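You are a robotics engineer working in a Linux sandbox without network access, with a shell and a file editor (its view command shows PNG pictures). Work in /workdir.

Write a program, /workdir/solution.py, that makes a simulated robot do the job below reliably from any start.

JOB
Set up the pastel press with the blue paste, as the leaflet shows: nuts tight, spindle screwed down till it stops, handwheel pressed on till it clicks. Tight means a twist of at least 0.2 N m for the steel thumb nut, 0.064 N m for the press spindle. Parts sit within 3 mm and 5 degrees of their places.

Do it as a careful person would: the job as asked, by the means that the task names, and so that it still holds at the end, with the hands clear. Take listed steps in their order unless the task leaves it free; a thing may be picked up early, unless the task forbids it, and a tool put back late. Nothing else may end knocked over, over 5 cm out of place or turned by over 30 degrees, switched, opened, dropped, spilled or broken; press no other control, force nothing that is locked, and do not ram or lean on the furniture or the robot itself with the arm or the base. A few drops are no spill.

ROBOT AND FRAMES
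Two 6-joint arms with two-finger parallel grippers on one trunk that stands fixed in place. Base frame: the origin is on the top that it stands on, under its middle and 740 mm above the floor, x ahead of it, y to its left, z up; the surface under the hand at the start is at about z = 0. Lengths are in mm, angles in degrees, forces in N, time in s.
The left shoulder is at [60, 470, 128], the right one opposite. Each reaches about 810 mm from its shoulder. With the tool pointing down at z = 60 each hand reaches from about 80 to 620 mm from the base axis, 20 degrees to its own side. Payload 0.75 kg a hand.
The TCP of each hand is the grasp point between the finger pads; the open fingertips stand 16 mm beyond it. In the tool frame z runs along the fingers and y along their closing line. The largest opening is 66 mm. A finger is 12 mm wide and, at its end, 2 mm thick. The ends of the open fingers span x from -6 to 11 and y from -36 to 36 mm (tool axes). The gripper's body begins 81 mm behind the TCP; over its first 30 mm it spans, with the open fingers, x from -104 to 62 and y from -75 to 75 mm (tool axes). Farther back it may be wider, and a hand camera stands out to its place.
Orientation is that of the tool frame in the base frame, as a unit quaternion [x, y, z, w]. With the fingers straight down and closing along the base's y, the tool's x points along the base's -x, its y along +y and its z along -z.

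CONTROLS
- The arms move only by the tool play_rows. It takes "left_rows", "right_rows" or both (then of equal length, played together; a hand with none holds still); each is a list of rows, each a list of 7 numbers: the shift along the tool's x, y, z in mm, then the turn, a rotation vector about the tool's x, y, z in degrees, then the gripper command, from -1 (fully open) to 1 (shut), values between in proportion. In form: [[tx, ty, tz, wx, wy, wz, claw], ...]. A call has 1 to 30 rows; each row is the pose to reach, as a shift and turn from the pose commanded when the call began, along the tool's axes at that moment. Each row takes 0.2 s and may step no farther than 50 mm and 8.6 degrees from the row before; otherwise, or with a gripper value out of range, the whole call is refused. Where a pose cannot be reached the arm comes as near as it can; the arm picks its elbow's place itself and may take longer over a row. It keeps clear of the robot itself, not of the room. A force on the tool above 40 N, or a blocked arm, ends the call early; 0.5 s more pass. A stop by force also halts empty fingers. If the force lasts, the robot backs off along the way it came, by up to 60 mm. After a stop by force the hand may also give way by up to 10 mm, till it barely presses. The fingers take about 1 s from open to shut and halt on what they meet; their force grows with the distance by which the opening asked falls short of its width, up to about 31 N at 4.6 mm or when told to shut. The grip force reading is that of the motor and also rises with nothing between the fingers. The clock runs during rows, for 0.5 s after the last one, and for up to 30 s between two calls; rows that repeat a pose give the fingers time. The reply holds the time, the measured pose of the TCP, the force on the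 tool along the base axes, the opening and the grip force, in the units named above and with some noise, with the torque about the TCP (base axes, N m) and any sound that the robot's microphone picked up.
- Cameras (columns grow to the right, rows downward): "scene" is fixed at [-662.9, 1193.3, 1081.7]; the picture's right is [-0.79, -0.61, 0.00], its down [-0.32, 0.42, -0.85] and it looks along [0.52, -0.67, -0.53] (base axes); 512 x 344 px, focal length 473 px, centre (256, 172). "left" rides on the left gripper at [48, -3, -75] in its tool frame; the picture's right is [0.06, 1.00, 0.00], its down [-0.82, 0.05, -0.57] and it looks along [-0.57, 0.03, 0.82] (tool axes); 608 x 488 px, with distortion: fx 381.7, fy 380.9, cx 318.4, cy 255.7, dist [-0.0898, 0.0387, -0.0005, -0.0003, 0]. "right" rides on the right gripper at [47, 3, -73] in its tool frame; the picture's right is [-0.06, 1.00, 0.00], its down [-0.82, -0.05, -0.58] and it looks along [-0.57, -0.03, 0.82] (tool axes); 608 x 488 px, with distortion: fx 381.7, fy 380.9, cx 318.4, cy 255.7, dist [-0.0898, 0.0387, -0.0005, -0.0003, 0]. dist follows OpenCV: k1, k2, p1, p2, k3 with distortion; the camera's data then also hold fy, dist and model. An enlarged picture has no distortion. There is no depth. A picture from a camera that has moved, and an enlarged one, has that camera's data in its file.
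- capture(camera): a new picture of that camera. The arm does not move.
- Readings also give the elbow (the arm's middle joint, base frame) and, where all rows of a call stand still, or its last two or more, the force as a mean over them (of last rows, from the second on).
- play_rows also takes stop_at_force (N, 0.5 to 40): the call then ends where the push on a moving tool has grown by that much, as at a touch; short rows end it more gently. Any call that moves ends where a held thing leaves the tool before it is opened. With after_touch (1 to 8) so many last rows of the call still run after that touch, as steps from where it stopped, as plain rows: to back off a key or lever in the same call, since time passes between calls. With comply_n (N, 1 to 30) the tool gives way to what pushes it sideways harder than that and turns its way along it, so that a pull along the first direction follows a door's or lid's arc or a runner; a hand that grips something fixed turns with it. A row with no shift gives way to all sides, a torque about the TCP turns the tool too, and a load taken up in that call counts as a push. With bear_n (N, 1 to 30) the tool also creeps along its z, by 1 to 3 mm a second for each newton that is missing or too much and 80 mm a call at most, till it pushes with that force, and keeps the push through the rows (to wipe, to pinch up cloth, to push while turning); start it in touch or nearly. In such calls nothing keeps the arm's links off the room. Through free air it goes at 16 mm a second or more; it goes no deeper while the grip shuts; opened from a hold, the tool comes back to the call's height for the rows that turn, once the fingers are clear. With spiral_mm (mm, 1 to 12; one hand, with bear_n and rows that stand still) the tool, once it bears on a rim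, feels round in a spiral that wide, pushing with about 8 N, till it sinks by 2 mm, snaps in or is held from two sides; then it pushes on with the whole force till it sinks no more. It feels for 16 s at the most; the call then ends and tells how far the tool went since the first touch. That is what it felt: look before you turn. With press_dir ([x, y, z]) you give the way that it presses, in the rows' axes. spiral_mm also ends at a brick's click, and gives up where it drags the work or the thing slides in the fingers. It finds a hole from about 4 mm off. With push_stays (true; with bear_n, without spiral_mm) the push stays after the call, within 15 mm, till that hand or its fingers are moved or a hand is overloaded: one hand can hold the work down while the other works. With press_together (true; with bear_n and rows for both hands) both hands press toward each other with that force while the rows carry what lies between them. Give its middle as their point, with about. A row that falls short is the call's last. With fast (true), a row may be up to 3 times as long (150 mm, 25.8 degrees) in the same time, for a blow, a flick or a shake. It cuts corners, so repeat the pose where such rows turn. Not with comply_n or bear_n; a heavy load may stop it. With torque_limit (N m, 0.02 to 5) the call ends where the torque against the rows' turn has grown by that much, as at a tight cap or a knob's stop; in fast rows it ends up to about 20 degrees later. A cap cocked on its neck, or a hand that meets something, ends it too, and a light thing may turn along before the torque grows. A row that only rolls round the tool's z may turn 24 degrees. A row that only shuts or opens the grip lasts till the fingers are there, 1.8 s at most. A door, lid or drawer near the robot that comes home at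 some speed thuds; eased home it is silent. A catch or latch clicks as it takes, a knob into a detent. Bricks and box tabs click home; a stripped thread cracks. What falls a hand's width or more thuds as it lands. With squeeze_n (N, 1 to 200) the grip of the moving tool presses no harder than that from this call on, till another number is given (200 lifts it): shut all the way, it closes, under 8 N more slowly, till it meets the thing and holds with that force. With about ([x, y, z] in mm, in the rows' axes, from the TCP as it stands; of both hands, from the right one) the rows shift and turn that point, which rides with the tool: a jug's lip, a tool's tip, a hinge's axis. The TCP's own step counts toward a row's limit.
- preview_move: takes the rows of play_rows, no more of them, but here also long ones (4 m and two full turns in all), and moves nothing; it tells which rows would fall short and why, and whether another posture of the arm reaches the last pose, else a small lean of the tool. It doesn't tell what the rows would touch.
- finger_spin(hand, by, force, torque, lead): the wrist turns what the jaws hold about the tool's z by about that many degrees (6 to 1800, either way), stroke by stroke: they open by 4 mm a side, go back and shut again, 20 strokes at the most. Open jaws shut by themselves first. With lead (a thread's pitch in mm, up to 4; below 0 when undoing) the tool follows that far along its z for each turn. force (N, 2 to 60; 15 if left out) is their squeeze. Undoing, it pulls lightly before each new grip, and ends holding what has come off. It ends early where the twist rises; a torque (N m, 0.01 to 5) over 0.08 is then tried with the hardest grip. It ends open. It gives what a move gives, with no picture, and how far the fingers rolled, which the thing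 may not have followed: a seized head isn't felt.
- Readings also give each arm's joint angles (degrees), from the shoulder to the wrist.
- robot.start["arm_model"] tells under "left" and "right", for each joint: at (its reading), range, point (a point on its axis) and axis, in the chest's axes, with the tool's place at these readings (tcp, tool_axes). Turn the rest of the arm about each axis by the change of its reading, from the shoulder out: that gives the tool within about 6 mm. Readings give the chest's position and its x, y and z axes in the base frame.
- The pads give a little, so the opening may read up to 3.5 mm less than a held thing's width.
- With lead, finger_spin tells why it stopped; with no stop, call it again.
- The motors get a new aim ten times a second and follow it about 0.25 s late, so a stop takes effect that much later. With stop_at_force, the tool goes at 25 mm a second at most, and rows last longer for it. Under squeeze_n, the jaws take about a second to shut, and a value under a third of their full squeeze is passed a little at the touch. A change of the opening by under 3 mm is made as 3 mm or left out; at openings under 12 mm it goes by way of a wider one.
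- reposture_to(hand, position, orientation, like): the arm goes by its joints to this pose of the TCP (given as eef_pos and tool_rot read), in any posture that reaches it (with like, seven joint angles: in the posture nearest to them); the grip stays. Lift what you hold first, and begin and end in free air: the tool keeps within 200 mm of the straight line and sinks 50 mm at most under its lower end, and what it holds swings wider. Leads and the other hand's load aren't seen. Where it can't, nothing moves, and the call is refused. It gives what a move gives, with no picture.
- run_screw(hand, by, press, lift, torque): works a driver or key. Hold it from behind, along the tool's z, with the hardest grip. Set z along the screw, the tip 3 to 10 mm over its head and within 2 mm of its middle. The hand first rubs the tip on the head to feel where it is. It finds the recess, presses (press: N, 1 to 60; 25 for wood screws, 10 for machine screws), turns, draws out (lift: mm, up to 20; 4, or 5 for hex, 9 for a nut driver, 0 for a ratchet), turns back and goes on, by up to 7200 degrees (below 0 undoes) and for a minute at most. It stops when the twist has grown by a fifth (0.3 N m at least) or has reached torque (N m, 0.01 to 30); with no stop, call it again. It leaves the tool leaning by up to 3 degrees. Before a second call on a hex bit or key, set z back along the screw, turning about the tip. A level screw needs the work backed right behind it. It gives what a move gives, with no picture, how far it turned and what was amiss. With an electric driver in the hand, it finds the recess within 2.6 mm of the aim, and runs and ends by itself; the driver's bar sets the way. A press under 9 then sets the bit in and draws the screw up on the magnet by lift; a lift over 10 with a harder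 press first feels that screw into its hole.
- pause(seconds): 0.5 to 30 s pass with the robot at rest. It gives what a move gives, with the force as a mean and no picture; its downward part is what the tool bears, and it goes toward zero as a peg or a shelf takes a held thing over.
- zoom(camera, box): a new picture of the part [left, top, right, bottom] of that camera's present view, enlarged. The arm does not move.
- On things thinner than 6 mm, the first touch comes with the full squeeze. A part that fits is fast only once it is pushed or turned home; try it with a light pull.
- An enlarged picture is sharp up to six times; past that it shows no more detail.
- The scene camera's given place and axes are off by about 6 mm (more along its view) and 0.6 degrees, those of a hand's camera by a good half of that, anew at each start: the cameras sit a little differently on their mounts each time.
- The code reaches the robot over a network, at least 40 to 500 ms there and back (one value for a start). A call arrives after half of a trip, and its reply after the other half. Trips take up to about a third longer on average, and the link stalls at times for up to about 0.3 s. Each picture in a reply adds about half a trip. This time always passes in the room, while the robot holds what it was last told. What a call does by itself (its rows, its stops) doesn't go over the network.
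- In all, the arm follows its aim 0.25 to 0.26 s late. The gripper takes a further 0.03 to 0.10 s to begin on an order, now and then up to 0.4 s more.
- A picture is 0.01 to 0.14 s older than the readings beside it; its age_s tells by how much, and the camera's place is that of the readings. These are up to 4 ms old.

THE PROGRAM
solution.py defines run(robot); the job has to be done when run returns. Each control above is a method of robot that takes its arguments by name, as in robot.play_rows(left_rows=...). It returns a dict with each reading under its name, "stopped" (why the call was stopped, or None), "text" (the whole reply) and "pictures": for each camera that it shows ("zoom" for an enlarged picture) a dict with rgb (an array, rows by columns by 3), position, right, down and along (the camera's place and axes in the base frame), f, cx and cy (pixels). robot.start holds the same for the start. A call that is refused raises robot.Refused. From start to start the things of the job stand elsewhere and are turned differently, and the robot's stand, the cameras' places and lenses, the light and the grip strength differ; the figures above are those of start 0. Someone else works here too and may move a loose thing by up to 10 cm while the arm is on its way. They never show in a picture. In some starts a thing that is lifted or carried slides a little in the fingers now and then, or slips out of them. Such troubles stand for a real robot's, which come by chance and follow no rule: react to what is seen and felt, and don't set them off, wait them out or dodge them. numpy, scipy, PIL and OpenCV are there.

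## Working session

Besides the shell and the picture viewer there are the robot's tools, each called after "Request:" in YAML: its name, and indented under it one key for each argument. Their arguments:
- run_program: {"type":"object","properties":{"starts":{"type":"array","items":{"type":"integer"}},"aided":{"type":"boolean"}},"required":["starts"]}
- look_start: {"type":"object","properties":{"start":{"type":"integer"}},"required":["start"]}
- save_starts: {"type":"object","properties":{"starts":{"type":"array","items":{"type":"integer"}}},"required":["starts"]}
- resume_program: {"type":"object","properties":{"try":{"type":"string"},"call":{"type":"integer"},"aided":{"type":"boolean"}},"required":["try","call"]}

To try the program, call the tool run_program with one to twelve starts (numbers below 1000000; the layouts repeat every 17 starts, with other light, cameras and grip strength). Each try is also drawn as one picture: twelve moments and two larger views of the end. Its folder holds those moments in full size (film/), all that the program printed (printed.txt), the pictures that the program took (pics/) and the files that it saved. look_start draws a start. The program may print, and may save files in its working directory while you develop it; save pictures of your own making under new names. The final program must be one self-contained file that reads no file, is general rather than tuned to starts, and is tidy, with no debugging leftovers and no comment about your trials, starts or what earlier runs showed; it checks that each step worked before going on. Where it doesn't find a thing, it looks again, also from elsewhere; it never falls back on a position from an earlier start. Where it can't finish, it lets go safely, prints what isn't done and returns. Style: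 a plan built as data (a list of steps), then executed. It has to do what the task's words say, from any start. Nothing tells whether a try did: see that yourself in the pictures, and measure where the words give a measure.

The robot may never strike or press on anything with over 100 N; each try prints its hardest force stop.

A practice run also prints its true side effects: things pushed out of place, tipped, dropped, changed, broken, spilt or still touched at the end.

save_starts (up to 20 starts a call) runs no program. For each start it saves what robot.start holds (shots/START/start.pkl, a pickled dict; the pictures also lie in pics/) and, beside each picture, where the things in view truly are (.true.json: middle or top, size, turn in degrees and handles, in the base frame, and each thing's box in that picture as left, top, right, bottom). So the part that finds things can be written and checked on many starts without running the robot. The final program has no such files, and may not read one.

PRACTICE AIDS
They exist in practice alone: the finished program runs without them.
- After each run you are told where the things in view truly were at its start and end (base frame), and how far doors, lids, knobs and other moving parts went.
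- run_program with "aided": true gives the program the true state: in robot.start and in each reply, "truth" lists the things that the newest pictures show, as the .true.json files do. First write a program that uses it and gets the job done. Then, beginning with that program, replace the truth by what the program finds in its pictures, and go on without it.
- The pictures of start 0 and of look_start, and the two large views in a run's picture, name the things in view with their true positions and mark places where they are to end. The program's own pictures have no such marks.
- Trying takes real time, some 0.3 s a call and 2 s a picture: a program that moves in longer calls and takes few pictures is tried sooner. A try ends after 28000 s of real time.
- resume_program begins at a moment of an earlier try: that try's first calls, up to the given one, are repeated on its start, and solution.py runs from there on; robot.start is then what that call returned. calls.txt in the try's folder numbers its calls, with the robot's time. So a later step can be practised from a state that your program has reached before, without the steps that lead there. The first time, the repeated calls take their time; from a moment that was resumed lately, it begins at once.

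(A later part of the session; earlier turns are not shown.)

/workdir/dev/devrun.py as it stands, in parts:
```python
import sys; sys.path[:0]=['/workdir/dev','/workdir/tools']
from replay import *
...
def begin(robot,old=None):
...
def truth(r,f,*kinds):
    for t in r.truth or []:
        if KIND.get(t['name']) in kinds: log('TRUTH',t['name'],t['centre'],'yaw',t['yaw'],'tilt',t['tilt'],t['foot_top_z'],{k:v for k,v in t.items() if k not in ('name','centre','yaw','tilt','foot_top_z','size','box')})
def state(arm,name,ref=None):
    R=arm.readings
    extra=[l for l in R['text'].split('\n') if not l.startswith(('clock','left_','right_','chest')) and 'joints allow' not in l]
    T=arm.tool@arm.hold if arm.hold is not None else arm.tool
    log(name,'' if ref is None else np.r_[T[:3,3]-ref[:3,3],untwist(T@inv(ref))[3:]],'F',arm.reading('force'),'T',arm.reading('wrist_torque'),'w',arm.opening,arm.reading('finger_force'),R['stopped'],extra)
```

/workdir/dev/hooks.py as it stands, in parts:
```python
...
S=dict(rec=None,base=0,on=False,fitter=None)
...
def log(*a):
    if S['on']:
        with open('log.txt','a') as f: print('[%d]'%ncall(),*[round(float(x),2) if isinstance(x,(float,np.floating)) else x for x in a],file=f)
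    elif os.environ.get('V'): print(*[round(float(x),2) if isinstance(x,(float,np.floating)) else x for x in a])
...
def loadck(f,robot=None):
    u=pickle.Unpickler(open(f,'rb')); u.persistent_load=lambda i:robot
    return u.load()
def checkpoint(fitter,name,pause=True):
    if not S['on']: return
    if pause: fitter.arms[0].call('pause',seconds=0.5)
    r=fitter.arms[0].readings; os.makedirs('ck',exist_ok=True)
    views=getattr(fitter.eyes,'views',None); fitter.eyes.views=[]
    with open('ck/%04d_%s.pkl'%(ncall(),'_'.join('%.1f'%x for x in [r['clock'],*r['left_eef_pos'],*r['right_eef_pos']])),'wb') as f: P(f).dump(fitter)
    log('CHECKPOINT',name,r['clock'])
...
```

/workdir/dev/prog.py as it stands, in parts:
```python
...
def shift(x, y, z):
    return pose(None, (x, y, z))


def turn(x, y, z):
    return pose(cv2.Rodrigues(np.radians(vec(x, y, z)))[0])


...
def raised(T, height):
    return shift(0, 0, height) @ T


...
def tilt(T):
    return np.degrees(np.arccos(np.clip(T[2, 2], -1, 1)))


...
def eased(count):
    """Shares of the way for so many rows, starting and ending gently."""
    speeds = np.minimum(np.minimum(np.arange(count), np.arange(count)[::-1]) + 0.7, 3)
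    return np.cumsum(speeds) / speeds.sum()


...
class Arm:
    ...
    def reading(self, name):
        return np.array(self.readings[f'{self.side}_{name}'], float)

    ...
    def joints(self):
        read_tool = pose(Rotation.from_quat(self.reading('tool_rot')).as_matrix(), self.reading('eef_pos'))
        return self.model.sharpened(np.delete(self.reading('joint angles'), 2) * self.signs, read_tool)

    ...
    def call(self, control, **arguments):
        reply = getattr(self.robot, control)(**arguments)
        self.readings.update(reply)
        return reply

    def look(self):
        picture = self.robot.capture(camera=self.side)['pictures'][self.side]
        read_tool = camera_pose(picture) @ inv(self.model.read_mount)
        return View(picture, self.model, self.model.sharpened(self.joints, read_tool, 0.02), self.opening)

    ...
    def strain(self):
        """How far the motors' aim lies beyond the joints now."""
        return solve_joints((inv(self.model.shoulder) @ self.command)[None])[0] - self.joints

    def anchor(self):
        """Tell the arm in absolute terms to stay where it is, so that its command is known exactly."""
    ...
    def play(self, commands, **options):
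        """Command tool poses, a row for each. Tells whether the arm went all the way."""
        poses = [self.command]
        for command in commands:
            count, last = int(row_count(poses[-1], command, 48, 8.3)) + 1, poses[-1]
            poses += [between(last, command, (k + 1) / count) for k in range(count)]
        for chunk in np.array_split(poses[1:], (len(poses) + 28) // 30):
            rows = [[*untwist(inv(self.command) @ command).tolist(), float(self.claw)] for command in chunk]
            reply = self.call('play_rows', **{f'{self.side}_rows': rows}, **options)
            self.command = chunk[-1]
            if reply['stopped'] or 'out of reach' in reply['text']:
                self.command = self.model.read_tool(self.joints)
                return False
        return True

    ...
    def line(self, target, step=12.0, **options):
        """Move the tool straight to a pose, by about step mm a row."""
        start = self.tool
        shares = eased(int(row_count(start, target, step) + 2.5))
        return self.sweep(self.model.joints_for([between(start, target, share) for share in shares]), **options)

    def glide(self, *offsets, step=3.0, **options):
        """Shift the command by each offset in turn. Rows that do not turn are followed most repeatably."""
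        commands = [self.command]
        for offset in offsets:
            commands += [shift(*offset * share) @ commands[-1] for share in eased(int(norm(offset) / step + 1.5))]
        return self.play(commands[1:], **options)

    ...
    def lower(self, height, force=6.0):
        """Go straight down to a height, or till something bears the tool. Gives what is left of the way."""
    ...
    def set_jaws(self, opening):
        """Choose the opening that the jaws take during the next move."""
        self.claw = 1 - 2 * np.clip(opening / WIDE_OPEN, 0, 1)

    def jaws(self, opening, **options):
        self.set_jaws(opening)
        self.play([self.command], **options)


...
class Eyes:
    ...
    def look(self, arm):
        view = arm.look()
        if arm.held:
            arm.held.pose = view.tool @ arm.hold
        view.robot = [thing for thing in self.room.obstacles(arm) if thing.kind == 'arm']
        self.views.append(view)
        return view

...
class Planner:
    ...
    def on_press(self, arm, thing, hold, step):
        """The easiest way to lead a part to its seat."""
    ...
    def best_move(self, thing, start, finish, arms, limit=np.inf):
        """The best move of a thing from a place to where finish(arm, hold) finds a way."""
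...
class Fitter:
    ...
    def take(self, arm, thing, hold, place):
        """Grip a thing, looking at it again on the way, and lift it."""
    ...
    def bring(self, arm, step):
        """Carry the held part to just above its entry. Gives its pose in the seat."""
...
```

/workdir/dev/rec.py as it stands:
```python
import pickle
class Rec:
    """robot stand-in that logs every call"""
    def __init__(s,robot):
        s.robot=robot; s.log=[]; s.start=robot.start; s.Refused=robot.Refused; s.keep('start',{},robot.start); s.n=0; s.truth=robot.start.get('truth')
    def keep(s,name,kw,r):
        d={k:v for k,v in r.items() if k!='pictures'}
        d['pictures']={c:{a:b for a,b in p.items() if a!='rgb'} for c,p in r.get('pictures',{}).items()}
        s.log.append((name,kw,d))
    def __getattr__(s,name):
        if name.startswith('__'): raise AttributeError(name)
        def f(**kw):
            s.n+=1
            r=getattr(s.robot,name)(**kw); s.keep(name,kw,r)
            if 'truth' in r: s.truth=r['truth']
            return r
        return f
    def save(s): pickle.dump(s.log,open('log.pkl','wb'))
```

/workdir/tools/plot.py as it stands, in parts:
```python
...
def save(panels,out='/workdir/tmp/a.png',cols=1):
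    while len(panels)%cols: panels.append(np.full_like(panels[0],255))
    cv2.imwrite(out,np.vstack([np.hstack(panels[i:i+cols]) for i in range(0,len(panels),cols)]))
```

```bash
cd /workdir; cut -c1-300 runs/024_start3/log.txt; sed 's/\[[^]]*\]//g' tmp/t8.out; grep -c NOWAY tmp/t8.out
```

```text
[193] restored /workdir/runs/019_start3/ck/0193_340.6_305.6_-31.2_201.0_284.4_-470.3_332.2.pkl 12.01
[195] STEP yoke right 1.42 0.0
[195] route [0, np.int32(2), np.int32(12), np.int32(1)] 10 32.04 [202.81 212.81 252.24 329.02] [24.74 40.  ]
[196] route [0, np.int32(1)] 1 16.53 [334.43 108.09] [40. 40.]
[198] sight yoke 0.84 305 [-0.07  0.31 -0.74  0.06 -0.   -0.1 ]
[201] sight yoke 0.82 460 [ 0.13 -0.07 -0.35  0.11 -0.04 -0.04]
[201]    settle [-0.    0.32  0.02]
[201]    lower 23.02 [ 542.66 -235.06] [0.8 1.1 0.6]
[202]    lower 15.83 [ 542.   -235.39] [1.8 0.7 1.5]
[203]    lower 9.29 [ 542.62 -234.64] [1.6 1.8 1.5]
[204]    lower 2.11 [ 541.79 -235.53] [0.9 0.9 1.3]
[205]    lower -0.51 [ 541.5  -235.54] [-0.3 -0.7  0.4]
[205] at grasp -0.51 [-0.75 -0.98 -0.51] [-0.3 -0.7  0.4]
[206] gripped 33.4 33.3 [-4.5 -1.9  2.3] None [-0.87 -1.12 -0.79]
[207] lifted 33.4 [-1.  -0.3 -5.6] None
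[207] route [0, np.int32(8), np.int32(41), np.int32(1)] 13 20.46 [ 49.39 159.54 241.62 231.65] [40.   30.39]
[210] held yoke 0.74 549 [ 0.16 -0.06 -0.14  0.03 -0.08  0.08] slid 0.8 [-0.42 -0.1   0.    0.1   0.11  0.13]
[210] sight press 1.0 96 [-0.64  0.01 -0.85 -0.   -0.21 -0.02]
[211]    settle [-0.15  0.1  -0.72]
[211] brought [-0.15  0.1  30.28 -0.18 -0.    0.09] F [4.2 7.1 0.9] T [-0.11  0.02 -0.04] w 33.4 32.5 None []
[212] TRUTH red yoke [310.0, -51.0, 198.0] yaw 90.0 tilt 0 [187.0, 209.0] {}
[212]    lower 31.28 [305.29 -49.82] [4.2 7.1 0.9]
[213]    lower 24.55 [305.15 -50.22] [4.4 8.2 0.9]
[214]    lower 17.39 [304.68 -49.98] [3.7 7.8 0.9]
[215]    lower 10.97 [304.75 -50.1 ] [5.3 9.9 1.2]
[216]    lower 4.08 [304.64 -50.16] [4.9 8.  0.5]
[217]    lower 1.7 [304.56 -50.15] [4.1 7.7 0.7]
[218]    lower 0.94 [304.5  -50.19] [ 6.3 10.2  2. ]
[219]    lower 0.91 [304.56 -50.25] [ 5.3 11.4  2.2]
[220]    lower 0.93 [304.49 -50.3 ] [6.4 9.7 2.8]
[221]    lower 0.97 [304.48 -50.34] [ 5.5 10.1  3.2]
[222]    lower 1.0 [304.44 -50.29] [ 6.  10.2  4.3]
[223]    lower 0.91 [304.36 -50.37] [ 6.  10.1  4.6]
[224]    lower 0.92 [304.4 -50.4] [ 6.  10.5  5. ]
[225]    lower 0.88 [304.44 -50.48] [4.4 9.3 4.5]
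[226] lowered 0.6 [-0.74 -0.06 -0.38  1.19 -0.69 -0.06] F [4.7 9.7 5.7] T [-0.31  0.09 -0.01] w 33.4 33.0 None []
[227] TRUTH red yoke [309.0, -51.0, 167.0] yaw 90.0 tilt 1 [156.0, 178.0] {}
[228] open [-1.57 -1.48 -4.12  0.93 -0.47 -0.07] F [2.6 5.4 2.5] T [-0.06  0.01  0.  ] w 43.5 0.0 None []
[229] left [-1.8  -1.72 21.48  1.06 -0.5  -0.01] F [-3.7 -6.3 -2.9] T [ 0.09 -0.05  0.01] w 43.5 0.2 None []
[230] TRUTH red yoke [309.0, -51.0, 167.0] yaw 90.0 tilt 0 [156.0, 178.0] {}
[231] CHECKPOINT set yoke 393.8
[231] STEP nut right 0.93 0.0
[231] route [0, np.int32(2), np.int32(27), np.int32(1)] 14 22.94 [195.49 205.48 205.6  108.6 ] [ 6.77 30.95]
[233] sight nut 0.93 98 [-0.27 -0.51  0.96  0.02 -0.02 -0.02]
[236] sight nut 0.93 158 [-0.12 -0.1   1.4   0.04 -0.04 -0.  ]
[236]    settle [0.71 0.45 0.06]
[236]    lower 15.55 [ 418.63 -102.7 ] [1.  0.1 1.8]
[237]    lower 8.58 [ 418.06 -103.14] [0.9 1.2 1.6]
[238]    lower 1.49 [ 417.67 -103.15] [1.8 1.5 2.1]
[239]    lower -1.81 [ 417.34 -103.4 ] [-0.1 -0.1  0.7]
[239] at grasp -1.81 [-0.61 -0.26 -1.81] [-0.1 -0.1  0.7]
[240] gripped 25.3 32.7 [ 0.2 -0.3  6.8] None [-0.24 -0.29 -1.98]
[241] lifted 25.3 [-0.8 -1.6 -2.5] None
[241] route [0, np.int32(3), np.int32(8), np.int32(1)] 12 18.91 [ 54.71 104.78 235.02 231.27] [21.9 30. ]
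[244] held nut 0.89 172 [ 0.78 -0.19 -0.94  0.01 -0.03  0.  ] slid 0.91 [ 0.63 -0.2  -0.77  0.04 -0.42  0.  ]
[244] sight press 0.93 214 [-0.01 -0.23  0.27  0.19 -0.06 -0.  ]
[245]    settle [-0.08 -0.57 -2.02]
[246]    settle [-2.1   1.53  1.43]
[247]    settle [-0.12 -0.15  0.6 ]
[247] brought [-0.12 -0.15 17.6   0.04 -0.17 -0.1 ] F [2.  5.8 1. ] T [-0.08  0.05  0.  ] w 25.3 32.8 None []
[248] TRUTH steel thumb nut [310.0, -108.0, 194.0] yaw 35.0 tilt 0 [186.0, 201.0] {}
[248]    lower 10.6 [ 305.86 -106.97] [2.  5.8 1. ]
[249]    lower 2.97 [ 305.82 -107.23] [3.  4.3 1. ]
[250]    lower 1.81 [ 305.8  -107.57] [2.3 6.  6.1]
[250] lowered 1.8 [-0.14 -0.68  8.8   0.31 -0.29 -0.06] F [2.3 6.  6.1] T [-0.22  0.03  0.  ] w 25.3 33.2 None []
[251] TRUTH steel thumb nut [310.0, -108.0, 185.0] yaw 35.0 tilt 0 [177.0, 193.0] {}
[252] open [ 0.04 -0.86  8.64  0.28 -0.32 -0.02] F [1.3 2.1 1.4] T [ 0.03 -0.02 -0.02] w 35.2 0.1 None []
[253] left [-0.25 -1.18 35.96  0.45 -0.31 -0.05] F [-3.6 -6.  -2.5] T [ 0.06 -0.08  0.04] w 35.2 0.0 None []
[254] TRUTH steel thumb nut [310.0, -108.0, 185.0] yaw 35.0 tilt 0 [178.0, 193.0] {}
[255] CHECKPOINT set nut 429.1
[255] route [0, np.int32(1)] 1 8.09 [222.62 232.12] [14.78 24.07]
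[257]    settle [-0.24 -0.24  1.8 ]
[257]    lower 16.8 [ 305.14 -108.03] [3.9 6.2 2.6]
[258]    lower 10.91 [ 304.95 -108.04] [3.8 4.6 2.8]
[259]    lower 2.96 [ 305.   -108.38] [4.1 5.1 2.1]
[260]    lower 0.63 [ 304.51 -108.97] [3.5 4.8 1.4]
[261]    lower 0.52 [ 304.58 -108.75] [3.7 5.6 1.7]
[261] upright [-0.68 -0.85  8.52  0.32 -0.33 -0.01] F [3.7 5.6 1.7] T [-0.13  0.04 -0.01] w 35.2 0.1 None []
[262] TRUTH steel thumb nut [310.0, -108.0, 185.0] yaw 35.0 tilt 0 [178.0, 193.0] {}
[262] [  56.2    15.02   75.99   -0.33   87.38 -139.89]
[263] CHECKPOINT upright 442.1
[264] stroke 0 [ 0.18  0.25  7.73  0.14 -1.21 80.28] F [ 4.8  4.5 -0.4] T [ 0.02 -0.04  0.01] w 25.6 9.2 None []
[264] [ 0.09 -1.83 -0.22  0.23  0.45  0.38] 446.8
[265] back [-1.19 -0.53  7.85  0.71 -0.49 -0.36] F [ 0.3  2.2 -0.6] T [ 0.12 -0.04  0.  ] w 34.6 0.1 None []
[266] stroke 1 [ 0.32 -0.65  7.99  0.15 -1.28 80.34] F [3.8 5.2 0.6] T [-0.01 -0.1   0.08] w 25.6 9.0 None []
[267] TRUTH steel thumb nut [310.0, -108.0, 183.0] yaw -161.0 tilt 0 [176.0, 191.0] {}
[267] [ 0.17 -1.62 -0.27  0.24  0.37  0.52] 455.3
[268] back [-1.32 -0.99  7.6   0.74 -0.49 -0.65] F [ 0.7  0.8 -1.5] T [0.07 0.   0.01] w 34.6 0.0 None []
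[269] stroke 2 [ 0.18 -0.71  7.63  0.23 -1.34 80.28] F [3.5 2.6 0.2] T [ 0.01 -0.13  0.03] w 25.6 8.3 None []
[269] [ 0.19 -1.53 -0.29  0.18  0.37  0.48] 464.0
[270] back [-2.12 -0.86  7.83  0.75 -0.57 -0.36] F [2.8 3.7 1.7] T [-0.05  0.08 -0.04] w 34.6 0.1 None []
[271] stroke 3 [ 0.06 -0.41  7.92  0.21 -1.57 80.45] F [4.9 3.4 0.2] T [-0.04 -0.03  0.04] w 25.6 9.2 None []
[272] TRUTH steel thumb nut [310.0, -108.0, 181.0] yaw 19.0 tilt 0 [174.0, 189.0] {}
[272] [ 0.11 -1.4  -0.23  0.26  0.37  0.57] 472.5
[273] back [-1.19 -1.21  7.12  0.88 -0.67 -0.49] F [1.5 2.4 1.5] T [-0.06  0.09  0.01] w 34.6 0.1 None []
[274] stroke 4 [ 0.25 -0.13  7.26  0.29 -1.7  80.53] F [4.1 6.6 0.2] T [ 0.05 -0.11  0.02] w 25.6 9.6 None []
[274] [ 0.14 -1.35 -0.24  0.22  0.47  0.67] 481.2
[275] back [-1.26 -1.53  6.76  0.93 -0.69 -0.66] F [2.4 3.1 0.7] T [-0.02  0.01 -0.01] w 34.6 0.0 None []
[276] stroke 5 [ 0.04  0.21  6.83  0.44 -1.84 80.43] F [3.  3.2 1.4] T [ 0.12 -0.05  0.03] w 25.6 9.5 None []
[277] TRUTH steel thumb nut [310.0, -108.0, 180.0] yaw -160.0 tilt 0 [172.0, 187.0] {}
[277] [ 0.13 -1.25 -0.28  0.12  0.57  0.58] 489.9
[278] back [-2.08 -0.7   6.17  1.03 -0.67 -0.27] F [2.2 2.9 1.3] T [ 0.01 -0.05 -0.02] w 34.6 0.1 None []
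[279] stroke 6 [ 0.07  0.27  6.03  0.45 -1.85 80.43] F [ 3.1  2.8 -0.8] T [ 0.16 -0.11  0.03] w 25.6 9.2 None []
[279] [ 0.13 -1.24 -0.25  0.12  0.55  0.58] 498.7
[280] back [-2.06 -1.22  5.8   0.99 -0.64 -0.19] F [0.  1.2 0.6] T [-0.02 -0.03 -0.01] w 34.6 0.1 None []
[281] stroke 7 [ 0.21 -0.37  5.81  0.33 -1.84 80.3 ] F [4.  3.4 2.4] T [-0.02 -0.08  0.05] w 25.8 8.2 None []
[282] TRUTH steel thumb nut [310.0, -108.0, 178.0] yaw 19.0 tilt 0 [170.0, 185.0] {}
[282] [ 0.14 -1.17 -0.2   0.22  0.39  0.45] 507.2
[283] back [-1.53 -1.46  5.01  0.96 -0.76 -0.58] F [-0.2 -0.1 -0.7] T [ 0.05 -0.05 -0.04] w 34.8 0.0 None []
[284] stroke 8 [-9.07 15.26  5.75  2.57 -3.38 82.9 ] F [10.2 27.3 -8.4] T [0.25 0.18 0.43] w 20.6 8.1 None []
[284] [-1.19 -1.32 -0.08 -1.38  2.32  1.85] 516.1
[285] back [-5.54 15.69  5.76  2.3  -4.1  82.47] F [ 0.2 -0.6 -0.2] T [ 0.11 -0.06  0.01] w 35.2 0.0 None ["right hand out of reach, approached as far as the arm can: row 1 (row 1: the arm can't take that pose from this posture; short by 0.0 mm and 4.0 degrees)"]
[286] stroke 9 [-3.69 17.06  7.7   5.67 -4.28 45.42] F [12.2 29.7  6.7] T [ 0.16 -0.03  0.06] w 0.0 11.1 None ['right hand out of reach, approached as far as the arm can: row 5 (row 5: joint 6 at its end (1 is at the shoulder); short by 1.0 mm and 22.0 degrees)']
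[287] TRUTH steel thumb nut [310.0, -108.0, 177.0] yaw -37.0 tilt 0 [170.0, 185.0] {}
[287] [ -0.32   0.06  -1.87  -2.27   5.66 -34.61] 522.4
[288] back [-17.99  26.47   8.74   7.14  -3.62  46.74] F [-6.   7.3  3.8] T [-0.08  0.15 -0.01] w 33.8 0.1 None ['right hand out of reach, approached as far as the arm can: row 1 (row 1: joint 6 at its end (1 is at the shoulder); short by 0.0 mm and 3.0 degrees)']
[289] CHECKPOINT run down 526.5
[291] tighten 0 [-4.68 17.28  7.67  8.3  -4.9  44.44] F [10.1 28.2  6.2] T [ 0.08 -0.02  0.08] w 0.0 25.9 None []
[291] [   0.46    1.58   -4.27   -4.17    8.43 -310.44]
[292] tighten 1 [-4.85 17.04  7.79  8.83 -4.73 44.  ] F [ 9.2 28.5  5.8] T [0.12 0.   0.06] w 0.0 25.3 None ['right hand out of reach, approached as far as the arm can: row 3 (row 3: joint 6 at its end (1 is at the shoulder); short by 2.0 mm and 3.0 degrees)']
[293] TRUTH steel thumb nut [310.0, -108.0, 177.0] yaw -37.0 tilt 0 [170.0, 185.0] {}
[293] [   0.71    1.76   -4.54   -4.72    8.66 -306.52]
[294] tighten 2 [-5.04 17.06  7.89  9.48 -4.42 43.28] F [ 7.3 29.6  6.5] T [0.12 0.02 0.1 ] w 0.0 25.5 None ['right hand out of reach, approached as far as the arm can: row 3 (row 3: joint 6 at its end (1 is at the shoulder); short by 2.0 mm and 3.0 degrees)']
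[294] [   1.03    1.88   -4.74   -5.43    8.84 -302.82]
[295] tighten 3 [-5.39 16.97  8.11 10.15 -4.08 42.77] F [ 7.3 29.8  6.5] T [0.12 0.01 0.09] w 0.0 26.3 None ['right hand out of reach, approached as far as the arm can: row 3 (row 3: joint 6 at its end (1 is at the shoulder); short by 3.0 mm and 3.0 degrees)']
[295] [   1.36    2.01   -4.94   -6.19    8.99 -298.87]
[296] tighten 4 [-5.63 16.98  8.26 10.88 -3.61 42.22] F [ 6.1 31.1  5. ] T [ 0.25 -0.05  0.04] w 0.0 25.8 None ['right hand out of reach, approached as far as the arm can: row 3 (row 3: joint 6 at its end (1 is at the shoulder); short by 2.0 mm and 3.0 degrees)']
[297] TRUTH steel thumb nut [310.0, -108.0, 177.0] yaw -35.0 tilt 0 [170.0, 185.0] {}
[297] [   1.75    2.06   -5.05   -7.07    9.03 -294.89]
[298] tighten 5 [-5.83 16.76  8.31 11.24 -3.32 41.86] F [ 3.5 29.6  3.9] T [ 0.33 -0.1   0.04] w 0.0 25.6 None ['right hand out of reach, approached as far as the arm can: row 3 (row 3: joint 6 at its end (1 is at the shoulder); short by 3.0 mm and 3.0 degrees)']
[298] [   1.97    2.1    -5.13   -7.55    9.01 -290.95]
[299] tighten 6 [-5.71 16.75  8.36 12.01 -2.82 41.24] F [ 3.2 31.2  4.3] T [ 0.26 -0.02 -0.02] w 0.0 24.9 None ['right hand out of reach, approached as far as the arm can: row 3 (row 3: joint 6 at its end (1 is at the shoulder); short by 2.0 mm and 3.0 degrees)']
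[299] [   2.43    2.11   -5.23   -8.5     9.07 -286.95]
[300] tighten 7 [-5.8  16.69  8.54 12.71 -2.5  40.72] F [ 3.3 31.4  7.1] T [0.24 0.02 0.03] w 0.0 25.5 None ['right hand out of reach, approached as far as the arm can: row 3 (row 3: joint 6 at its end (1 is at the shoulder); short by 2.0 mm and 3.0 degrees)']
[301] TRUTH steel thumb nut [310.0, -108.0, 177.0] yaw -33.0 tilt 0 [170.0, 185.0] {}
[301] [   2.8     2.23   -5.46   -9.29    9.26 -282.95]
[302] tighten 8 [-6.17 16.53  8.59 13.24 -2.03 40.22] F [-0.6 31.4  1. ] T [ 0.47 -0.12 -0.02] w 0.0 25.9 None ['right hand out of reach, approached as far as the arm can: row 3 (row 3: joint 6 at its end (1 is at the shoulder); short by 2.0 mm and 3.0 degrees)']
[302] [   3.11    2.25   -5.55  -10.      9.2  -279.03]
[303] tighten 9 [-6.22 16.29  8.72 13.95 -1.59 39.62] F [ 0.5 33.3  7.7] T [0.21 0.06 0.01] w 0.0 26.4 None ['right hand out of reach, approached as far as the arm can: row 3 (row 3: joint 6 at its end (1 is at the shoulder); short by 3.0 mm and 3.0 degrees)']
[303] [   3.53    2.33   -5.75  -10.87    9.29 -275.05]
[304] tighten 10 [-6.38 16.19  8.82 14.59 -1.19 39.23] F [ 0.4 34.8  7.6] T [0.23 0.08 0.03] w 0.0 25.2 None ['right hand out of reach, approached as far as the arm can: row 3 (row 3: joint 6 at its end (1 is at the shoulder); short by 2.0 mm and 3.0 degrees)']
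[305] TRUTH steel thumb nut [310.0, -108.0, 177.0] yaw -31.0 tilt 0 [170.0, 185.0] {}
[305] [   3.89    2.39   -5.91  -11.66    9.35 -270.93]
[306] tighten 11 [-6.62 16.08  8.89 15.   -0.93 38.84] F [-2.9 32.5  5.6] T [ 0.35 -0.02  0.  ] w 0.0 25.8 None ['right hand out of reach, approached as far as the arm can: row 3 (row 3: joint 6 at its end (1 is at the shoulder); short by 2.0 mm and 3.0 degrees)']
[306] [   4.11    2.46   -6.06  -12.16    9.41 -267.  ]
[307] tighten 12 [-6.72 15.95  9.01 15.67 -0.54 38.26] F [-4.2 33.8  6.6] T [ 0.32  0.04 -0.01] w 0.0 25.8 None ['right hand out of reach, approached as far as the arm can: row 3 (row 3: joint 6 at its end (1 is at the shoulder); short by 3.0 mm and 3.0 degrees)']
[307] [   4.48    2.55   -6.28  -12.96    9.54 -263.05]
[308] tighten 13 [-7.27 15.61  9.09 16.13 -0.53 38.04] F [-4.2 33.6  6.4] T [ 0.46 -0.02  0.01] w 0.0 25.4 None ['right hand out of reach, approached as far as the arm can: row 3 (row 3: joint 6 at its end (1 is at the shoulder); short by 3.0 mm and 3.0 degrees)']
[309] TRUTH steel thumb nut [310.0, -108.0, 178.0] yaw -26.0 tilt 0 [170.0, 185.0] {}
[309] [   4.64    2.84   -6.77  -13.39    9.93 -258.96]
[310] open [-15.92  20.74  13.39  17.31  -0.06  38.56] F [-1.1 -2.1 -0.2] T [ 0.1  -0.02 -0.02] w 18.3 0.1 stopped in row 1 (right hand): the force on the tool passed its limit at 40 N (the readings are from after the stop); the commanded pose is now the measured one ['stops so far: 1, the hardest a
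[311] TRUTH steel thumb nut [310.0, -108.0, 178.0] yaw -21.0 tilt 0 [170.0, 185.0] {}
0 (260, -100)  tra:l10 c11 die:l-58 c41 bar:l-58 c54 slu:r-10 c8 pis:r-10 c17 yok:r0 c2 nut:r0 c1 nut:r0 c4 spi:r0 c1 han:r0 c2 15.7s route 7.9s
1 (310, -50)  tra:l0 c5 die:l-58 c38 bar:l10 c18 slu:l-20 c17 pis:l-20 c13 yok:r0 c2 nut:r0 c1 nut:r-10 c8 spi:r0 c3 han:r0 c4 13.9s route 8.0s
2 (360, -100)  tra:l-32 c34 die:r-58 c47 bar:r0 c0 slu:r0 c2 pis:r-32 c20 yok:r0 c2 nut:r0 c1 nut:r10 c13 spi:r0 c2 han:r0 c2 11.7s route 5.4s
3 (310, -50)  tra:l0 c6 die:l-58 c39 bar:l10 c18 slu:r-10 c9 pis:l-20 c13 yok:r0 c1 nut:r0 c0 nut:r-10 c7 spi:r0 c4 han:r0 c5 11.1s route 4.4s
4 (310, -50)  tra:l-10 c10 die:l45 c39 bar:l10 c18 slu:l-20 c17 pis:l-20 c13 yok:r0 c2 nut:r0 c1 nut:r-10 c7 spi:r0 c4 han:r0 c4 12.2s route 5.6s
5 (310, 0)  tra:l0 c6 die:l0 c20 bar:r10 c23 slu:l-10 c8 pis:l0 c4 yok:r20 c37 nut:r-10 c5 nut:l0 c0 spi:r-20 c12 han:l-20 c10 11.0s route 5.0s
6 (360, 100)  tra:l0 c6 die:l0 c20 bar:l10 c13 slu:l0 c3 pis:l0 c1 yok:r-45 c28 nut:l-10 c6 nut:l0 c0 spi:r45 c27 han:l-32 c18 8.7s route 5.4s
7 (260, -150)  tra:r0 c31 die:r0 c20 bar:r-58 c49 slu:r-32 c28 pis:l-58 c44 yok:r0 c1 nut:r0 c1 nut:r0 c6 spi:r0 c1 han:r0 c1 14.9s route 8.9s
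8 (260, 50)  tra:l0 c6 die:l0 c20 bar:l0 c1 slu:l0 c2 pis:l0 c1 yok:r-20 c20 nut:r0 c1 nut:l-20 c11 spi:r-20 c12 han:r-20 c12 7.3s route 4.1s
9 (310, -50)  tra:l0 c6 die:l45 c39 bar:l10 c23 slu:r-20 c16 pis:l-20 c14 yok:r0 c2 nut:r0 c4 nut:r-10 c6 spi:r0 c3 han:r0 c4 11.6s route 5.9s
10 (260, -100)  tra:l10 c11 die:l45 c41 bar:r10 c15 slu:r0 c2 pis:r-20 c12 yok:r0 c1 nut:r0 c1 nut:r0 c6 spi:r0 c0 han:r0 c1 8.0s route 3.8s
11 (310, 50)  tra:l0 c6 die:l0 c27 bar:r-58 c49 slu:l0 c2 pis:l0 c1 yok:r20 c14 nut:r-10 c7 nut:l-10 c7 spi:l0 c3 han:r-32 c19 10.9s route 5.6s
12 (360, 0)  tra:l0 c5 die:l0 c20 bar:l10 c13 slu:l-10 c9 pis:l-10 c5 yok:r-20 c15 nut:r0 c3 nut:r32 c18 spi:l-20 c11 han:r-20 c12 6.9s route 3.3s
13 (310, -50)  tra:l0 c5 die:l-58 c39 bar:l10 c18 slu:l-20 c17 pis:l-20 c13 yok:r0 c2 nut:r0 c1 nut:r-10 c12 spi:r0 c3 han:r0 c4 11.2s route 4.8s
14 (360, -100)  tra:l20 c40 die:r0 c20 bar:l-58 c70 slu:l32 c35 pis:l45 c38 yok:-- nut:r0 c0 nut:r-10 c6 spi:r0 c1 han:r0 c1 9.4s route 4.2s
15 (260, 0)  tra:l0 c5 die:l0 c20 bar:r0 c0 slu:l0 c3 pis:l0 c1 yok:r-10 c12 nut:r-10 c5 nut:r20 c12 spi:r-10 c6 han:r-10 c7 6.8s route 3.2s
16 (310, -50)  tra:l0 c6 die:l45 c38 bar:r-45 c56 slu:l-20 c17 pis:l-20 c14 yok:r0 c2 nut:r0 c1 nut:r-10 c13 spi:r-10 c5 han:r10 c8 9.8s route 3.6s
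0
```

```bash
cd /workdir && cat > solution.py <<'EOF'
import sys; sys.path.insert(0,'/workdir/dev')
from devrun import *
import glob
def roll(arm,angle,sink=0,step=23,first=True,**o):
    sh=([0] if first else [])+list(eased(int(abs(angle)/step+3.3)))
    rows=[[0,0,float(sink*s),0,0,float(angle*s),float(arm.claw)] for s in sh]
    rep=arm.call('play_rows',**{arm.side+'_rows':rows},**o)
    arm.command=arm.command@shift(0,0,sink)@turn(0,0,angle)
    return not rep['stopped']
def run(robot):
    r=Rec(robot); hooks.S.update(rec=r,on=True,base=283)
    f=hooks.loadck(glob.glob('/workdir/runs/024_start3/ck/0263*')[0],r); f.arms[0].readings.update(r.start)
    try:
        arm=f.arms[1]; seat=f.seat; step=PLAN[6]; arm.anchor()
        def rep(n,look=True):
            state(arm,n,seat); log('    j6',arm.joints[5],arm.strain(),arm.readings.get(arm.side+'_mean force'))
            if look: f.eyes.look(arm); r.truth=[t for t in r.truth if t['centre'][2]>100]; truth(r,f,step.kind)
        arm.lower((seat@inv(arm.hold))[2,3]); rep('low')
        arm.jaws(0,squeeze_n=200); rep('shut',False)
        for k in range(2):
            ok=roll(arm,100,step=4,first=False,torque_limit=0.15); rep('slow')
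            if not ok: break
        for k in range(10):
            arm.call('play_rows',right_rows=[[0,0,0,0,0,1.0*(k>0),1]]); rep('inc %d'%k,k%3==0)
            if abs(arm.reading('wrist_torque')[2])>0.9 or arm.opening<24: break
        arm.call('play_rows',right_rows=[[0,0,0,0,0,0,-0.1]]); arm.claw=-0.1; rep('open'); arm.anchor(); arm.line(raised(arm.tool,30)); arm.hold=None
        f.room.all('nut','fitted')[0].pose=seat
        checkpoint(f,'nut done')
        step=PLAN[8]
        th=f.room.all(step.kind,'loose')[0]
        m=f.planner.best_move(th,th.pose,lambda a,h:f.planner.on_press(a,th,h,step),f.arms); arm=m.arm
        log('STEP',step.kind,arm.side,m.cost,180-tilt(m.hold))
        f.take(arm,th,m.hold,m.start)
        seat=f.bring(arm,step)
        rep('brought')
        gap=arm.lower((raised(seat,12)@inv(arm.hold))[2,3],4.5); rep('lowered %.1f'%gap)
        f.seat=seat; checkpoint(f,'spindle in')
        arm.jaws(GRIPS[step.kind].width+9); rep('open')
        roll(arm,-140-arm.joints[5]); rep('back')
        for k in range(3):
            arm.set_jaws(0); ok=roll(arm,280,2.0,squeeze_n=10,torque_limit=0.1); rep('stroke %d'%k)
            if not ok: break
            arm.set_jaws(36); roll(arm,-280); rep('back',False)
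        checkpoint(f,'spindle started')
    except Exception: log(traceback.format_exc())
    finally: r.save()
EOF
```

```text
(no output)
```

Request:
resume_program:
  try: "024_start3"
  call: 283
  aided: true

```text
start 3: the program ran to its end; ended at 604 s after 62 calls; force stops 0; side effects: none; picture: runs/025_start3/film.png
truly, at the start (base frame, mm): catch tray middle [137.0, 252.0, 8.0], turned -53.0 degrees; brass die middle [189.0, 129.0, 16.0], turned 46.0 degrees; steel barrel middle [287.0, 160.0, 35.0], turned -122.0 degrees; blue paste slug middle [409.0, 13.0, 23.0], turned 131.0 degrees; white piston middle [403.0, 175.0, 16.0], turned 123.0 degrees; red yoke middle [546.0, -236.0, 11.0], turned 61.0 degrees; steel thumb nut middle [422.0, -103.0, 8.0], turned 39.0 degrees; steel thumb nut middle [351.0, -339.0, 8.0], turned 120.0 degrees; press spindle middle [240.0, -235.0, 37.0], turned 68.0 degrees; press leaflet middle [604.0, 204.0, 133.0], turned -93.0 degrees
truly, at the end (base frame, mm): catch tray middle [285.0, -51.0, 16.0], turned 90.0 degrees; brass die middle [309.0, -50.0, 54.0], turned 55.0 degrees; steel barrel middle [310.0, -50.0, 93.0], turned 34.0 degrees; white piston middle [310.0, -50.0, 132.0], turned 75.0 degrees; red yoke middle [309.0, -51.0, 167.0], turned 90.0 degrees; steel thumb nut middle [310.0, -108.0, 177.0], turned -37.0 degrees; steel thumb nut middle [351.0, -339.0, 8.0], turned 120.0 degrees; press spindle middle [309.0, -51.0, 192.0], turned -2.0 degrees; black handwheel middle [171.0, -293.0, 9.0], turned 6.0 degrees; press leaflet middle [604.0, 204.0, 133.0], turned -93.0 degrees
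```

```bash
cd /workdir; cut -c1-360 runs/025_start3/log.txt
```

```text
[284]    lower 4.94 [ 303.67 -108.77] [0.6 0.4 0.9]
[285]    lower 2.22 [ 304.25 -108.13] [2.2 2.9 1.7]
[286]    lower -0.82 [ 303.9  -108.41] [2.2 3.8 1.9]
[286] low [-1.17 -0.12 -0.81  1.47 -0.92 -0.22] F [2.2 3.8 1.9] T [-0.08  0.06 -0.01] w 34.6 0.0 None []
[286]     j6 -139.67 [ 0.01 -1.15 -0.23  0.06  0.03  0.15] [3.31, 4.46, 1.67]
[287] TRUTH steel thumb nut [310.0, -108.0, 178.0] yaw 20.0 tilt 0 [170.0, 185.0] {}
[288] shut [-1.16 -0.19 -0.89  1.46 -0.91 -0.22] F [0.9 2.8 0.7] T [-0.06  0.05 -0.03] w 25.6 32.8 None []
[288]     j6 -139.67 [ 0.02 -1.15 -0.24  0.06  0.03  0.16] [1.13, 2.11, 0.54]
[289] slow [ -1.69   2.09  -1.02   2.21   0.14 -58.42] F [2.2 2.2 3.3] T [-0.2   0.26 -0.16] w 25.3 33.1 stopped in row 17 (right hand): the torque grew by the amount asked; the commanded pose is now the measured one ['stopped in row 17 (right hand): the torque grew by the amount asked; the commanded pose is now the measured one']
[289]     j6 -81.37 [-0.08 -1.18 -0.23 -0.19  0.43 41.86] [1.13, 2.11, 0.54]
[290] TRUTH steel thumb nut [310.0, -108.0, 177.0] yaw -32.0 tilt 0 [170.0, 185.0] {}
[291] inc 0 [ -1.67   2.19  -0.95   2.26   0.14 -58.09] F [2.2 3.2 3.5] T [-0.2   0.22 -0.08] w 25.3 32.6 None []
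[291]     j6 -81.7 [-0.08 -1.16 -0.24 -0.2   0.47 42.19] [1.72, 2.57, 4.13]
[292] TRUTH steel thumb nut [310.0, -108.0, 177.0] yaw -31.0 tilt 0 [170.0, 185.0] {}
[293] inc 1 [ -1.72   2.12  -1.     2.27   0.14 -58.09] F [ 1.  -0.1 -0.5] T [-0.14  0.04  0.05] w 25.3 33.2 None []
[293]     j6 -81.7 [-0.08 -1.14 -0.28 -0.2   0.5  42.19] [1.72, 2.57, 4.13]
[294] inc 2 [ -1.69   2.13  -0.98   2.28   0.14 -58.69] F [1.4 2.  0.7] T [-0.16  0.02  0.19] w 25.3 33.1 None []
[294]     j6 -81.09 [-0.08 -1.14 -0.28 -0.19  0.5  41.58] [1.72, 2.57, 4.13]
[295] inc 3 [ -1.73   2.12  -1.02   2.22   0.19 -59.79] F [ 1.8  3.2 -0.6] T [-0.17  0.09  0.16] w 25.3 32.4 None []
[295]     j6 -80.0 [-0.08 -1.18 -0.23 -0.21  0.43 40.49] [1.72, 2.57, 4.13]
[296] TRUTH steel thumb nut [310.0, -108.0, 177.0] yaw -33.0 tilt 0 [170.0, 185.0] {}
[297] inc 4 [ -1.7    2.1   -1.02   2.22   0.2  -60.52] F [ 1.4  1.1 -0.2] T [-0.11  0.03  0.17] w 25.3 33.2 None []
[297]     j6 -79.27 [-0.07 -1.18 -0.23 -0.21  0.43 39.76] [1.72, 2.57, 4.13]
[298] inc 5 [ -1.76   2.18  -1.04   2.22   0.26 -61.62] F [1.8 3.6 0.9] T [-0.19  0.07  0.22] w 25.3 33.1 None []
[298]     j6 -78.18 [-0.07 -1.19 -0.22 -0.24  0.43 38.67] [1.72, 2.57, 4.13]
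[299] inc 6 [ -1.66   2.23  -0.97   2.27   0.29 -62.69] F [2.1 3.1 0.7] T [-0.2   0.08  0.21] w 25.3 32.9 None []
[299]     j6 -77.12 [-0.06 -1.17 -0.23 -0.25  0.47 37.61] [1.72, 2.57, 4.13]
[300] TRUTH steel thumb nut [310.0, -108.0, 177.0] yaw -35.0 tilt 0 [170.0, 185.0] {}
[301] inc 7 [ -1.64   2.33  -0.97   2.28   0.27 -63.29] F [1.5 0.1 0.7] T [-0.11  0.03  0.26] w 25.3 32.7 None []
[301]     j6 -76.51 [-0.07 -1.18 -0.21 -0.23  0.48 37.  ] [1.72, 2.57, 4.13]
[302] inc 8 [ -1.59   2.3   -0.97   2.28   0.29 -64.35] F [1.1 2.7 0.4] T [-0.23  0.1   0.24] w 25.3 33.2 None []
[302]     j6 -75.45 [-0.07 -1.18 -0.21 -0.23  0.48 35.94] [1.72, 2.57, 4.13]
[303] inc 9 [ -1.59   2.37  -0.98   2.29   0.29 -65.23] F [2.3 3.3 2. ] T [-0.24  0.12  0.26] w 25.3 32.4 None []
[303]     j6 -74.55 [-0.08 -1.19 -0.21 -0.21  0.48 35.04] [1.72, 2.57, 4.13]
[304] TRUTH steel thumb nut [310.0, -108.0, 177.0] yaw -37.0 tilt 0 [170.0, 185.0] {}
[305] open [ -1.68   2.44  -1.11   2.31   0.36 -66.63] F [1.1 1.3 1.3] T [-0.01 -0.05  0.04] w 36.3 0.1 None []
[305]     j6 -73.16 [-0.08 -1.18 -0.24 -0.25  0.53 33.65] [0.63, 1.04, 0.6]
[306] TRUTH steel thumb nut [310.0, -108.0, 177.0] yaw -37.0 tilt 0 [170.0, 185.0] {}
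[309] CHECKPOINT nut done 536.6
[309] STEP spindle right 2.81 0.0
[309] route [0, np.int32(19), np.int32(1)] 9 15.3 [220.44 230.91 151.43] [20.63 40.  ]
[311] sight spindle 0.82 88 [ 0.52  0.66 -0.36  0.01  0.01  0.03]
[314] sight spindle 0.73 125 [ 0.17 -0.05 -0.2   0.01  0.01 -0.  ]
[314]    settle [-0.64 -0.08  0.14]
[314]    lower 32.14 [ 236.04 -234.26] [0.9 0.9 2.7]
[315]    lower 25.99 [ 236.39 -233.98] [1.6 0.6 1.6]
[316]    lower 18.64 [ 236.3  -233.77] [-0.1  0.4  2.5]
[317]    lower 11.47 [ 236.07 -234.06] [0.4 0.1 2.2]
[318]    lower 4.87 [ 235.91 -234.17] [1.  0.6 2.4]
[319]    lower -0.18 [ 236.23 -234.  ] [1.2 1.1 1.7]
[319] at grasp -0.18 [-0.4  -0.27 -0.18] [1.2 1.1 1.7]
[320] gripped 26.7 33.2 [0.6 1.8 6.1] None [-0.59 -0.66 -0.73]
[321] lifted 26.7 [-0.4 -0.5 -5.2] None
[321] route [0, np.int32(3), np.int32(85), np.int32(1)] 24 30.32 [ 96.49 146.66 278.45 267.9 ] [18.53 30.  ]
[324] held spindle 0.74 158 [-0.48 -0.14 -0.18  0.07  0.06  0.  ] slid 0.75 [-0.33 -0.17 -0.34  0.27  0.62 -0.01]
[324] sight press 0.88 91 [0.08 0.31 0.15 0.01 0.   0.04]
[325]    settle [-0.45  0.14  0.06]
[325] brought [-0.45  0.14 33.06  0.1  -0.06 -0.19] F [3.5 7.2 2.5] T [-0.06  0.04  0.04] w 26.7 32.8 None []
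[325]     j6 -2.3 [-0.2  -2.59 -0.07  0.27 -0.21  0.1 ] [-4.12, -7.38, -6.16]
[326] TRUTH press spindle [309.0, -51.0, 218.0] yaw 116.0 tilt 1 [181.0, 255.0] {}
[326]    lower 21.06 [304.95 -49.56] [3.5 7.2 2.5]
[327]    lower 13.91 [305.31 -49.39] [4.4 8.1 2.2]
[328]    lower 7.55 [305.   -50.46] [4.4 7.8 2.4]
[329]    lower 0.09 [305.07 -50.04] [4.5 7.3 2.2]
[329] lowered 0.1 [-0.32 -0.33 12.09  0.12 -0.07 -0.27] F [4.5 7.3 2.2] T [-0.08  0.03 -0.02] w 26.7 33.1 None []
[329]     j6 -2.26 [-0.16 -2.77  0.24  0.27 -0.32  0.05] [-4.12, -7.38, -6.16]
[330] TRUTH press spindle [309.0, -51.0, 196.0] yaw 116.0 tilt 1 [160.0, 233.0] {}
[331] CHECKPOINT spindle in 571.2
[332] open [-0.92 -0.39 13.79  0.5  -0.06 -0.28] F [3.1 4.5 2.2] T [-0.04  0.    0.  ] w 36.8 0.1 None []
[332]     j6 -2.27 [-0.11 -2.35 -0.11  0.06 -0.06  0.06] [3.63, 6.39, 2.06]
[333] TRUTH press spindle [309.0, -51.0, 196.0] yaw 116.0 tilt 0 [159.0, 232.0] {}
[334] back [ -0.49  -0.23  13.65   0.28  -0.94 137.  ] F [2.7 5.  1.7] T [-0.06  0.02 -0.06] w 36.8 0.0 None []
[334]     j6 -139.67 [-0.02 -2.22 -0.35  0.01  0.12 -0.27] [3.63, 6.39, 2.06]
[335] TRUTH press spindle [309.0, -51.0, 196.0] yaw 116.0 tilt 0 [159.0, 232.0] {}
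[336] stroke 0 [  -0.9    -0.61   13.23    0.25    0.89 -142.42] F [2.7 4.8 0.2] T [-0.08  0.02  0.06] w 27.1 7.5 None []
[336]     j6 139.83 [-0.02 -2.22 -0.05  0.03 -0.19  0.23] [3.63, 6.39, 2.06]
[337] TRUTH press spindle [309.0, -51.0, 194.0] yaw -162.0 tilt 0 [158.0, 231.0] {}
[338] back [ -0.42  -0.92  12.71   0.21  -0.94 136.98] F [ 2.2  3.9 -0.4] T [-0.12  0.07 -0.02] w 36.1 0.1 None []
[338]     j6 -139.68 [ 0.   -2.09 -0.36  0.06  0.01 -0.26] [3.63, 6.39, 2.06]
[339] stroke 1 [  -0.78    0.34   13.12    0.75    1.36 -142.  ] F [3.8 7.5 5.9] T [-0.14  0.07 -0.02] w 27.4 8.6 None []
[339]     j6 139.44 [-0.05 -1.89 -0.22  0.    0.17  0.62] [3.63, 6.39, 2.06]
[340] TRUTH press spindle [309.0, -51.0, 193.0] yaw -80.0 tilt 0 [156.0, 229.0] {}
[341] back [ -0.31  -0.43  13.47   0.1   -1.49 136.88] F [1.7 3.7 1.1] T [-0.04 -0.01  0.03] w 35.5 0.1 None []
[341]     j6 -139.55 [-0.02 -1.8  -0.31  0.08  0.1  -0.39] [3.63, 6.39, 2.06]
[342] stroke 2 [  -0.64   -0.67   12.73    0.75    1.33 -142.13] F [0.1 1.4 0.4] T [ 0.09 -0.1   0.03] w 27.1 8.3 None []
[342]     j6 139.5 [ 0.02 -1.75 -0.14  0.02 -0.07  0.56] [3.63, 6.39, 2.06]
[343] TRUTH press spindle [309.0, -51.0, 192.0] yaw -2.0 tilt 0 [155.0, 228.0] {}
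[344] back [ -0.34  -0.89  13.     0.08  -1.55 136.98] F [-0.5 -0.6 -1.2] T [0.13 0.   0.  ] w 36.1 0.0 None []
[344]     j6 -139.68 [-0.   -1.67 -0.22  0.08 -0.06 -0.26] [3.63, 6.39, 2.06]
[345] CHECKPOINT spindle started 603.6
```

```bash
cd /workdir && cat > solution.py <<'EOF'
import sys; sys.path.insert(0,'/workdir/dev')
from devrun import *
import glob
def roll(arm,angle,sink=0,step=23,first=True,**o):
    sh=([0] if first else [])+list(eased(int(abs(angle)/step+3.3)))
    rows=[[0,0,float(sink*s),0,0,float(angle*s),float(arm.claw)] for s in sh]
    rep=arm.call('play_rows',**{arm.side+'_rows':rows},**o)
    arm.command=arm.command@shift(0,0,sink)@turn(0,0,angle)
    return not rep['stopped']
def run(robot):
    r,f=begin(robot)
    try:
        arm=f.arms[1]; seat=f.seat; step=PLAN[8]
        def rep(n,look=True):
            state(arm,n,seat); log('    j6',arm.joints[5],arm.strain(),arm.readings.get(arm.side+'_mean force'))
            if look: f.eyes.look(arm); r.truth=[t for t in r.truth if t['centre'][2]>100]; truth(r,f,step.kind)
        arm.lower((raised(seat,5)@inv(arm.hold))[2,3]); rep('low',False)
        for k in range(4):
            arm.set_jaws(0); ok=roll(arm,300,2.0,squeeze_n=200,torque_limit=0.1); rep('stroke %d'%k,k==3)
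            if not ok: break
            arm.set_jaws(36); roll(arm,-300)
        arm.jaws(0)
        for k in range(9):
            ok=roll(arm,100,0.5,step=4,first=False,torque_limit=0.1); rep('slow')
            if not ok: break
            if k%3==2: arm.set_jaws(36); roll(arm,-300); arm.jaws(0)
        for k in range(12):
            arm.call('play_rows',right_rows=[[0,0,0,0,0,3.0,1]]*3); rep('inc %d'%k,k%3==0)
            if abs(arm.reading('wrist_torque')[2])>0.5 or arm.opening<25.5: break
        arm.call('play_rows',right_rows=[[0,0,0,0,0,0,-0.1]]); arm.claw=-0.1; rep('open'); arm.anchor(); arm.line(raised(arm.tool,45)); arm.hold=None
        th=arm.held; arm.held=None; th.pose,th.state=seat,'fitted'
        checkpoint(f,'spindle done')
        step=PLAN[9]
        th=f.room.all(step.kind,'loose')[0]
        m=f.planner.best_move(th,th.pose,lambda a,h:f.planner.on_press(a,th,h,step),f.arms); arm=m.arm
        log('STEP',step.kind,arm.side,m.cost,180-tilt(m.hold))
        f.take(arm,th,m.hold,m.start)
        seat=f.bring(arm,step)
        rep('brought')
        f.seat=seat; checkpoint(f,'wheel above')
        gap=arm.lower((raised(seat,-6)@inv(arm.hold))[2,3],5); rep('lowered %.1f'%gap)
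        for k in range(10):
            arm.glide(-UP*2); rep('push %d'%k,k%2)
            if arm.reading('force')[2]>28: break
        arm.glide(UP*12); arm.jaws(66); arm.line(raised(arm.tool,45)); rep('left')
    except Exception: log(traceback.format_exc())
    finally: r.save()
EOF
```

```text
(no output)
```

Request:
resume_program:
  try: "025_start3"
  call: 345
  aided: true

```text
start 3: the program ran to its end; ended at 706 s after 61 calls; force stops 0; side effects: none; picture: runs/026_start3/film.png
truly, at the start (base frame, mm): catch tray middle [137.0, 252.0, 8.0], turned -53.0 degrees; brass die middle [189.0, 129.0, 16.0], turned 46.0 degrees; steel barrel middle [287.0, 160.0, 35.0], turned -122.0 degrees; blue paste slug middle [409.0, 13.0, 23.0], turned 131.0 degrees; white piston middle [403.0, 175.0, 16.0], turned 123.0 degrees; red yoke middle [546.0, -236.0, 11.0], turned 61.0 degrees; steel thumb nut middle [422.0, -103.0, 8.0], turned 39.0 degrees; steel thumb nut middle [351.0, -339.0, 8.0], turned 120.0 degrees; press spindle middle [240.0, -235.0, 37.0], turned 68.0 degrees; press leaflet middle [604.0, 204.0, 133.0], turned -93.0 degrees
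truly, at the end (base frame, mm): catch tray middle [285.0, -51.0, 16.0], turned 90.0 degrees; brass die middle [309.0, -50.0, 54.0], turned 55.0 degrees; steel barrel middle [310.0, -50.0, 93.0], turned 34.0 degrees; white piston middle [310.0, -50.0, 132.0], turned 75.0 degrees; red yoke middle [309.0, -51.0, 167.0], turned 90.0 degrees; steel thumb nut middle [310.0, -108.0, 177.0], turned -37.0 degrees; black handwheel middle [309.0, -51.0, 220.0], turned 15.0 degrees; press leaflet middle [604.0, 204.0, 133.0], turned -93.0 degrees
```

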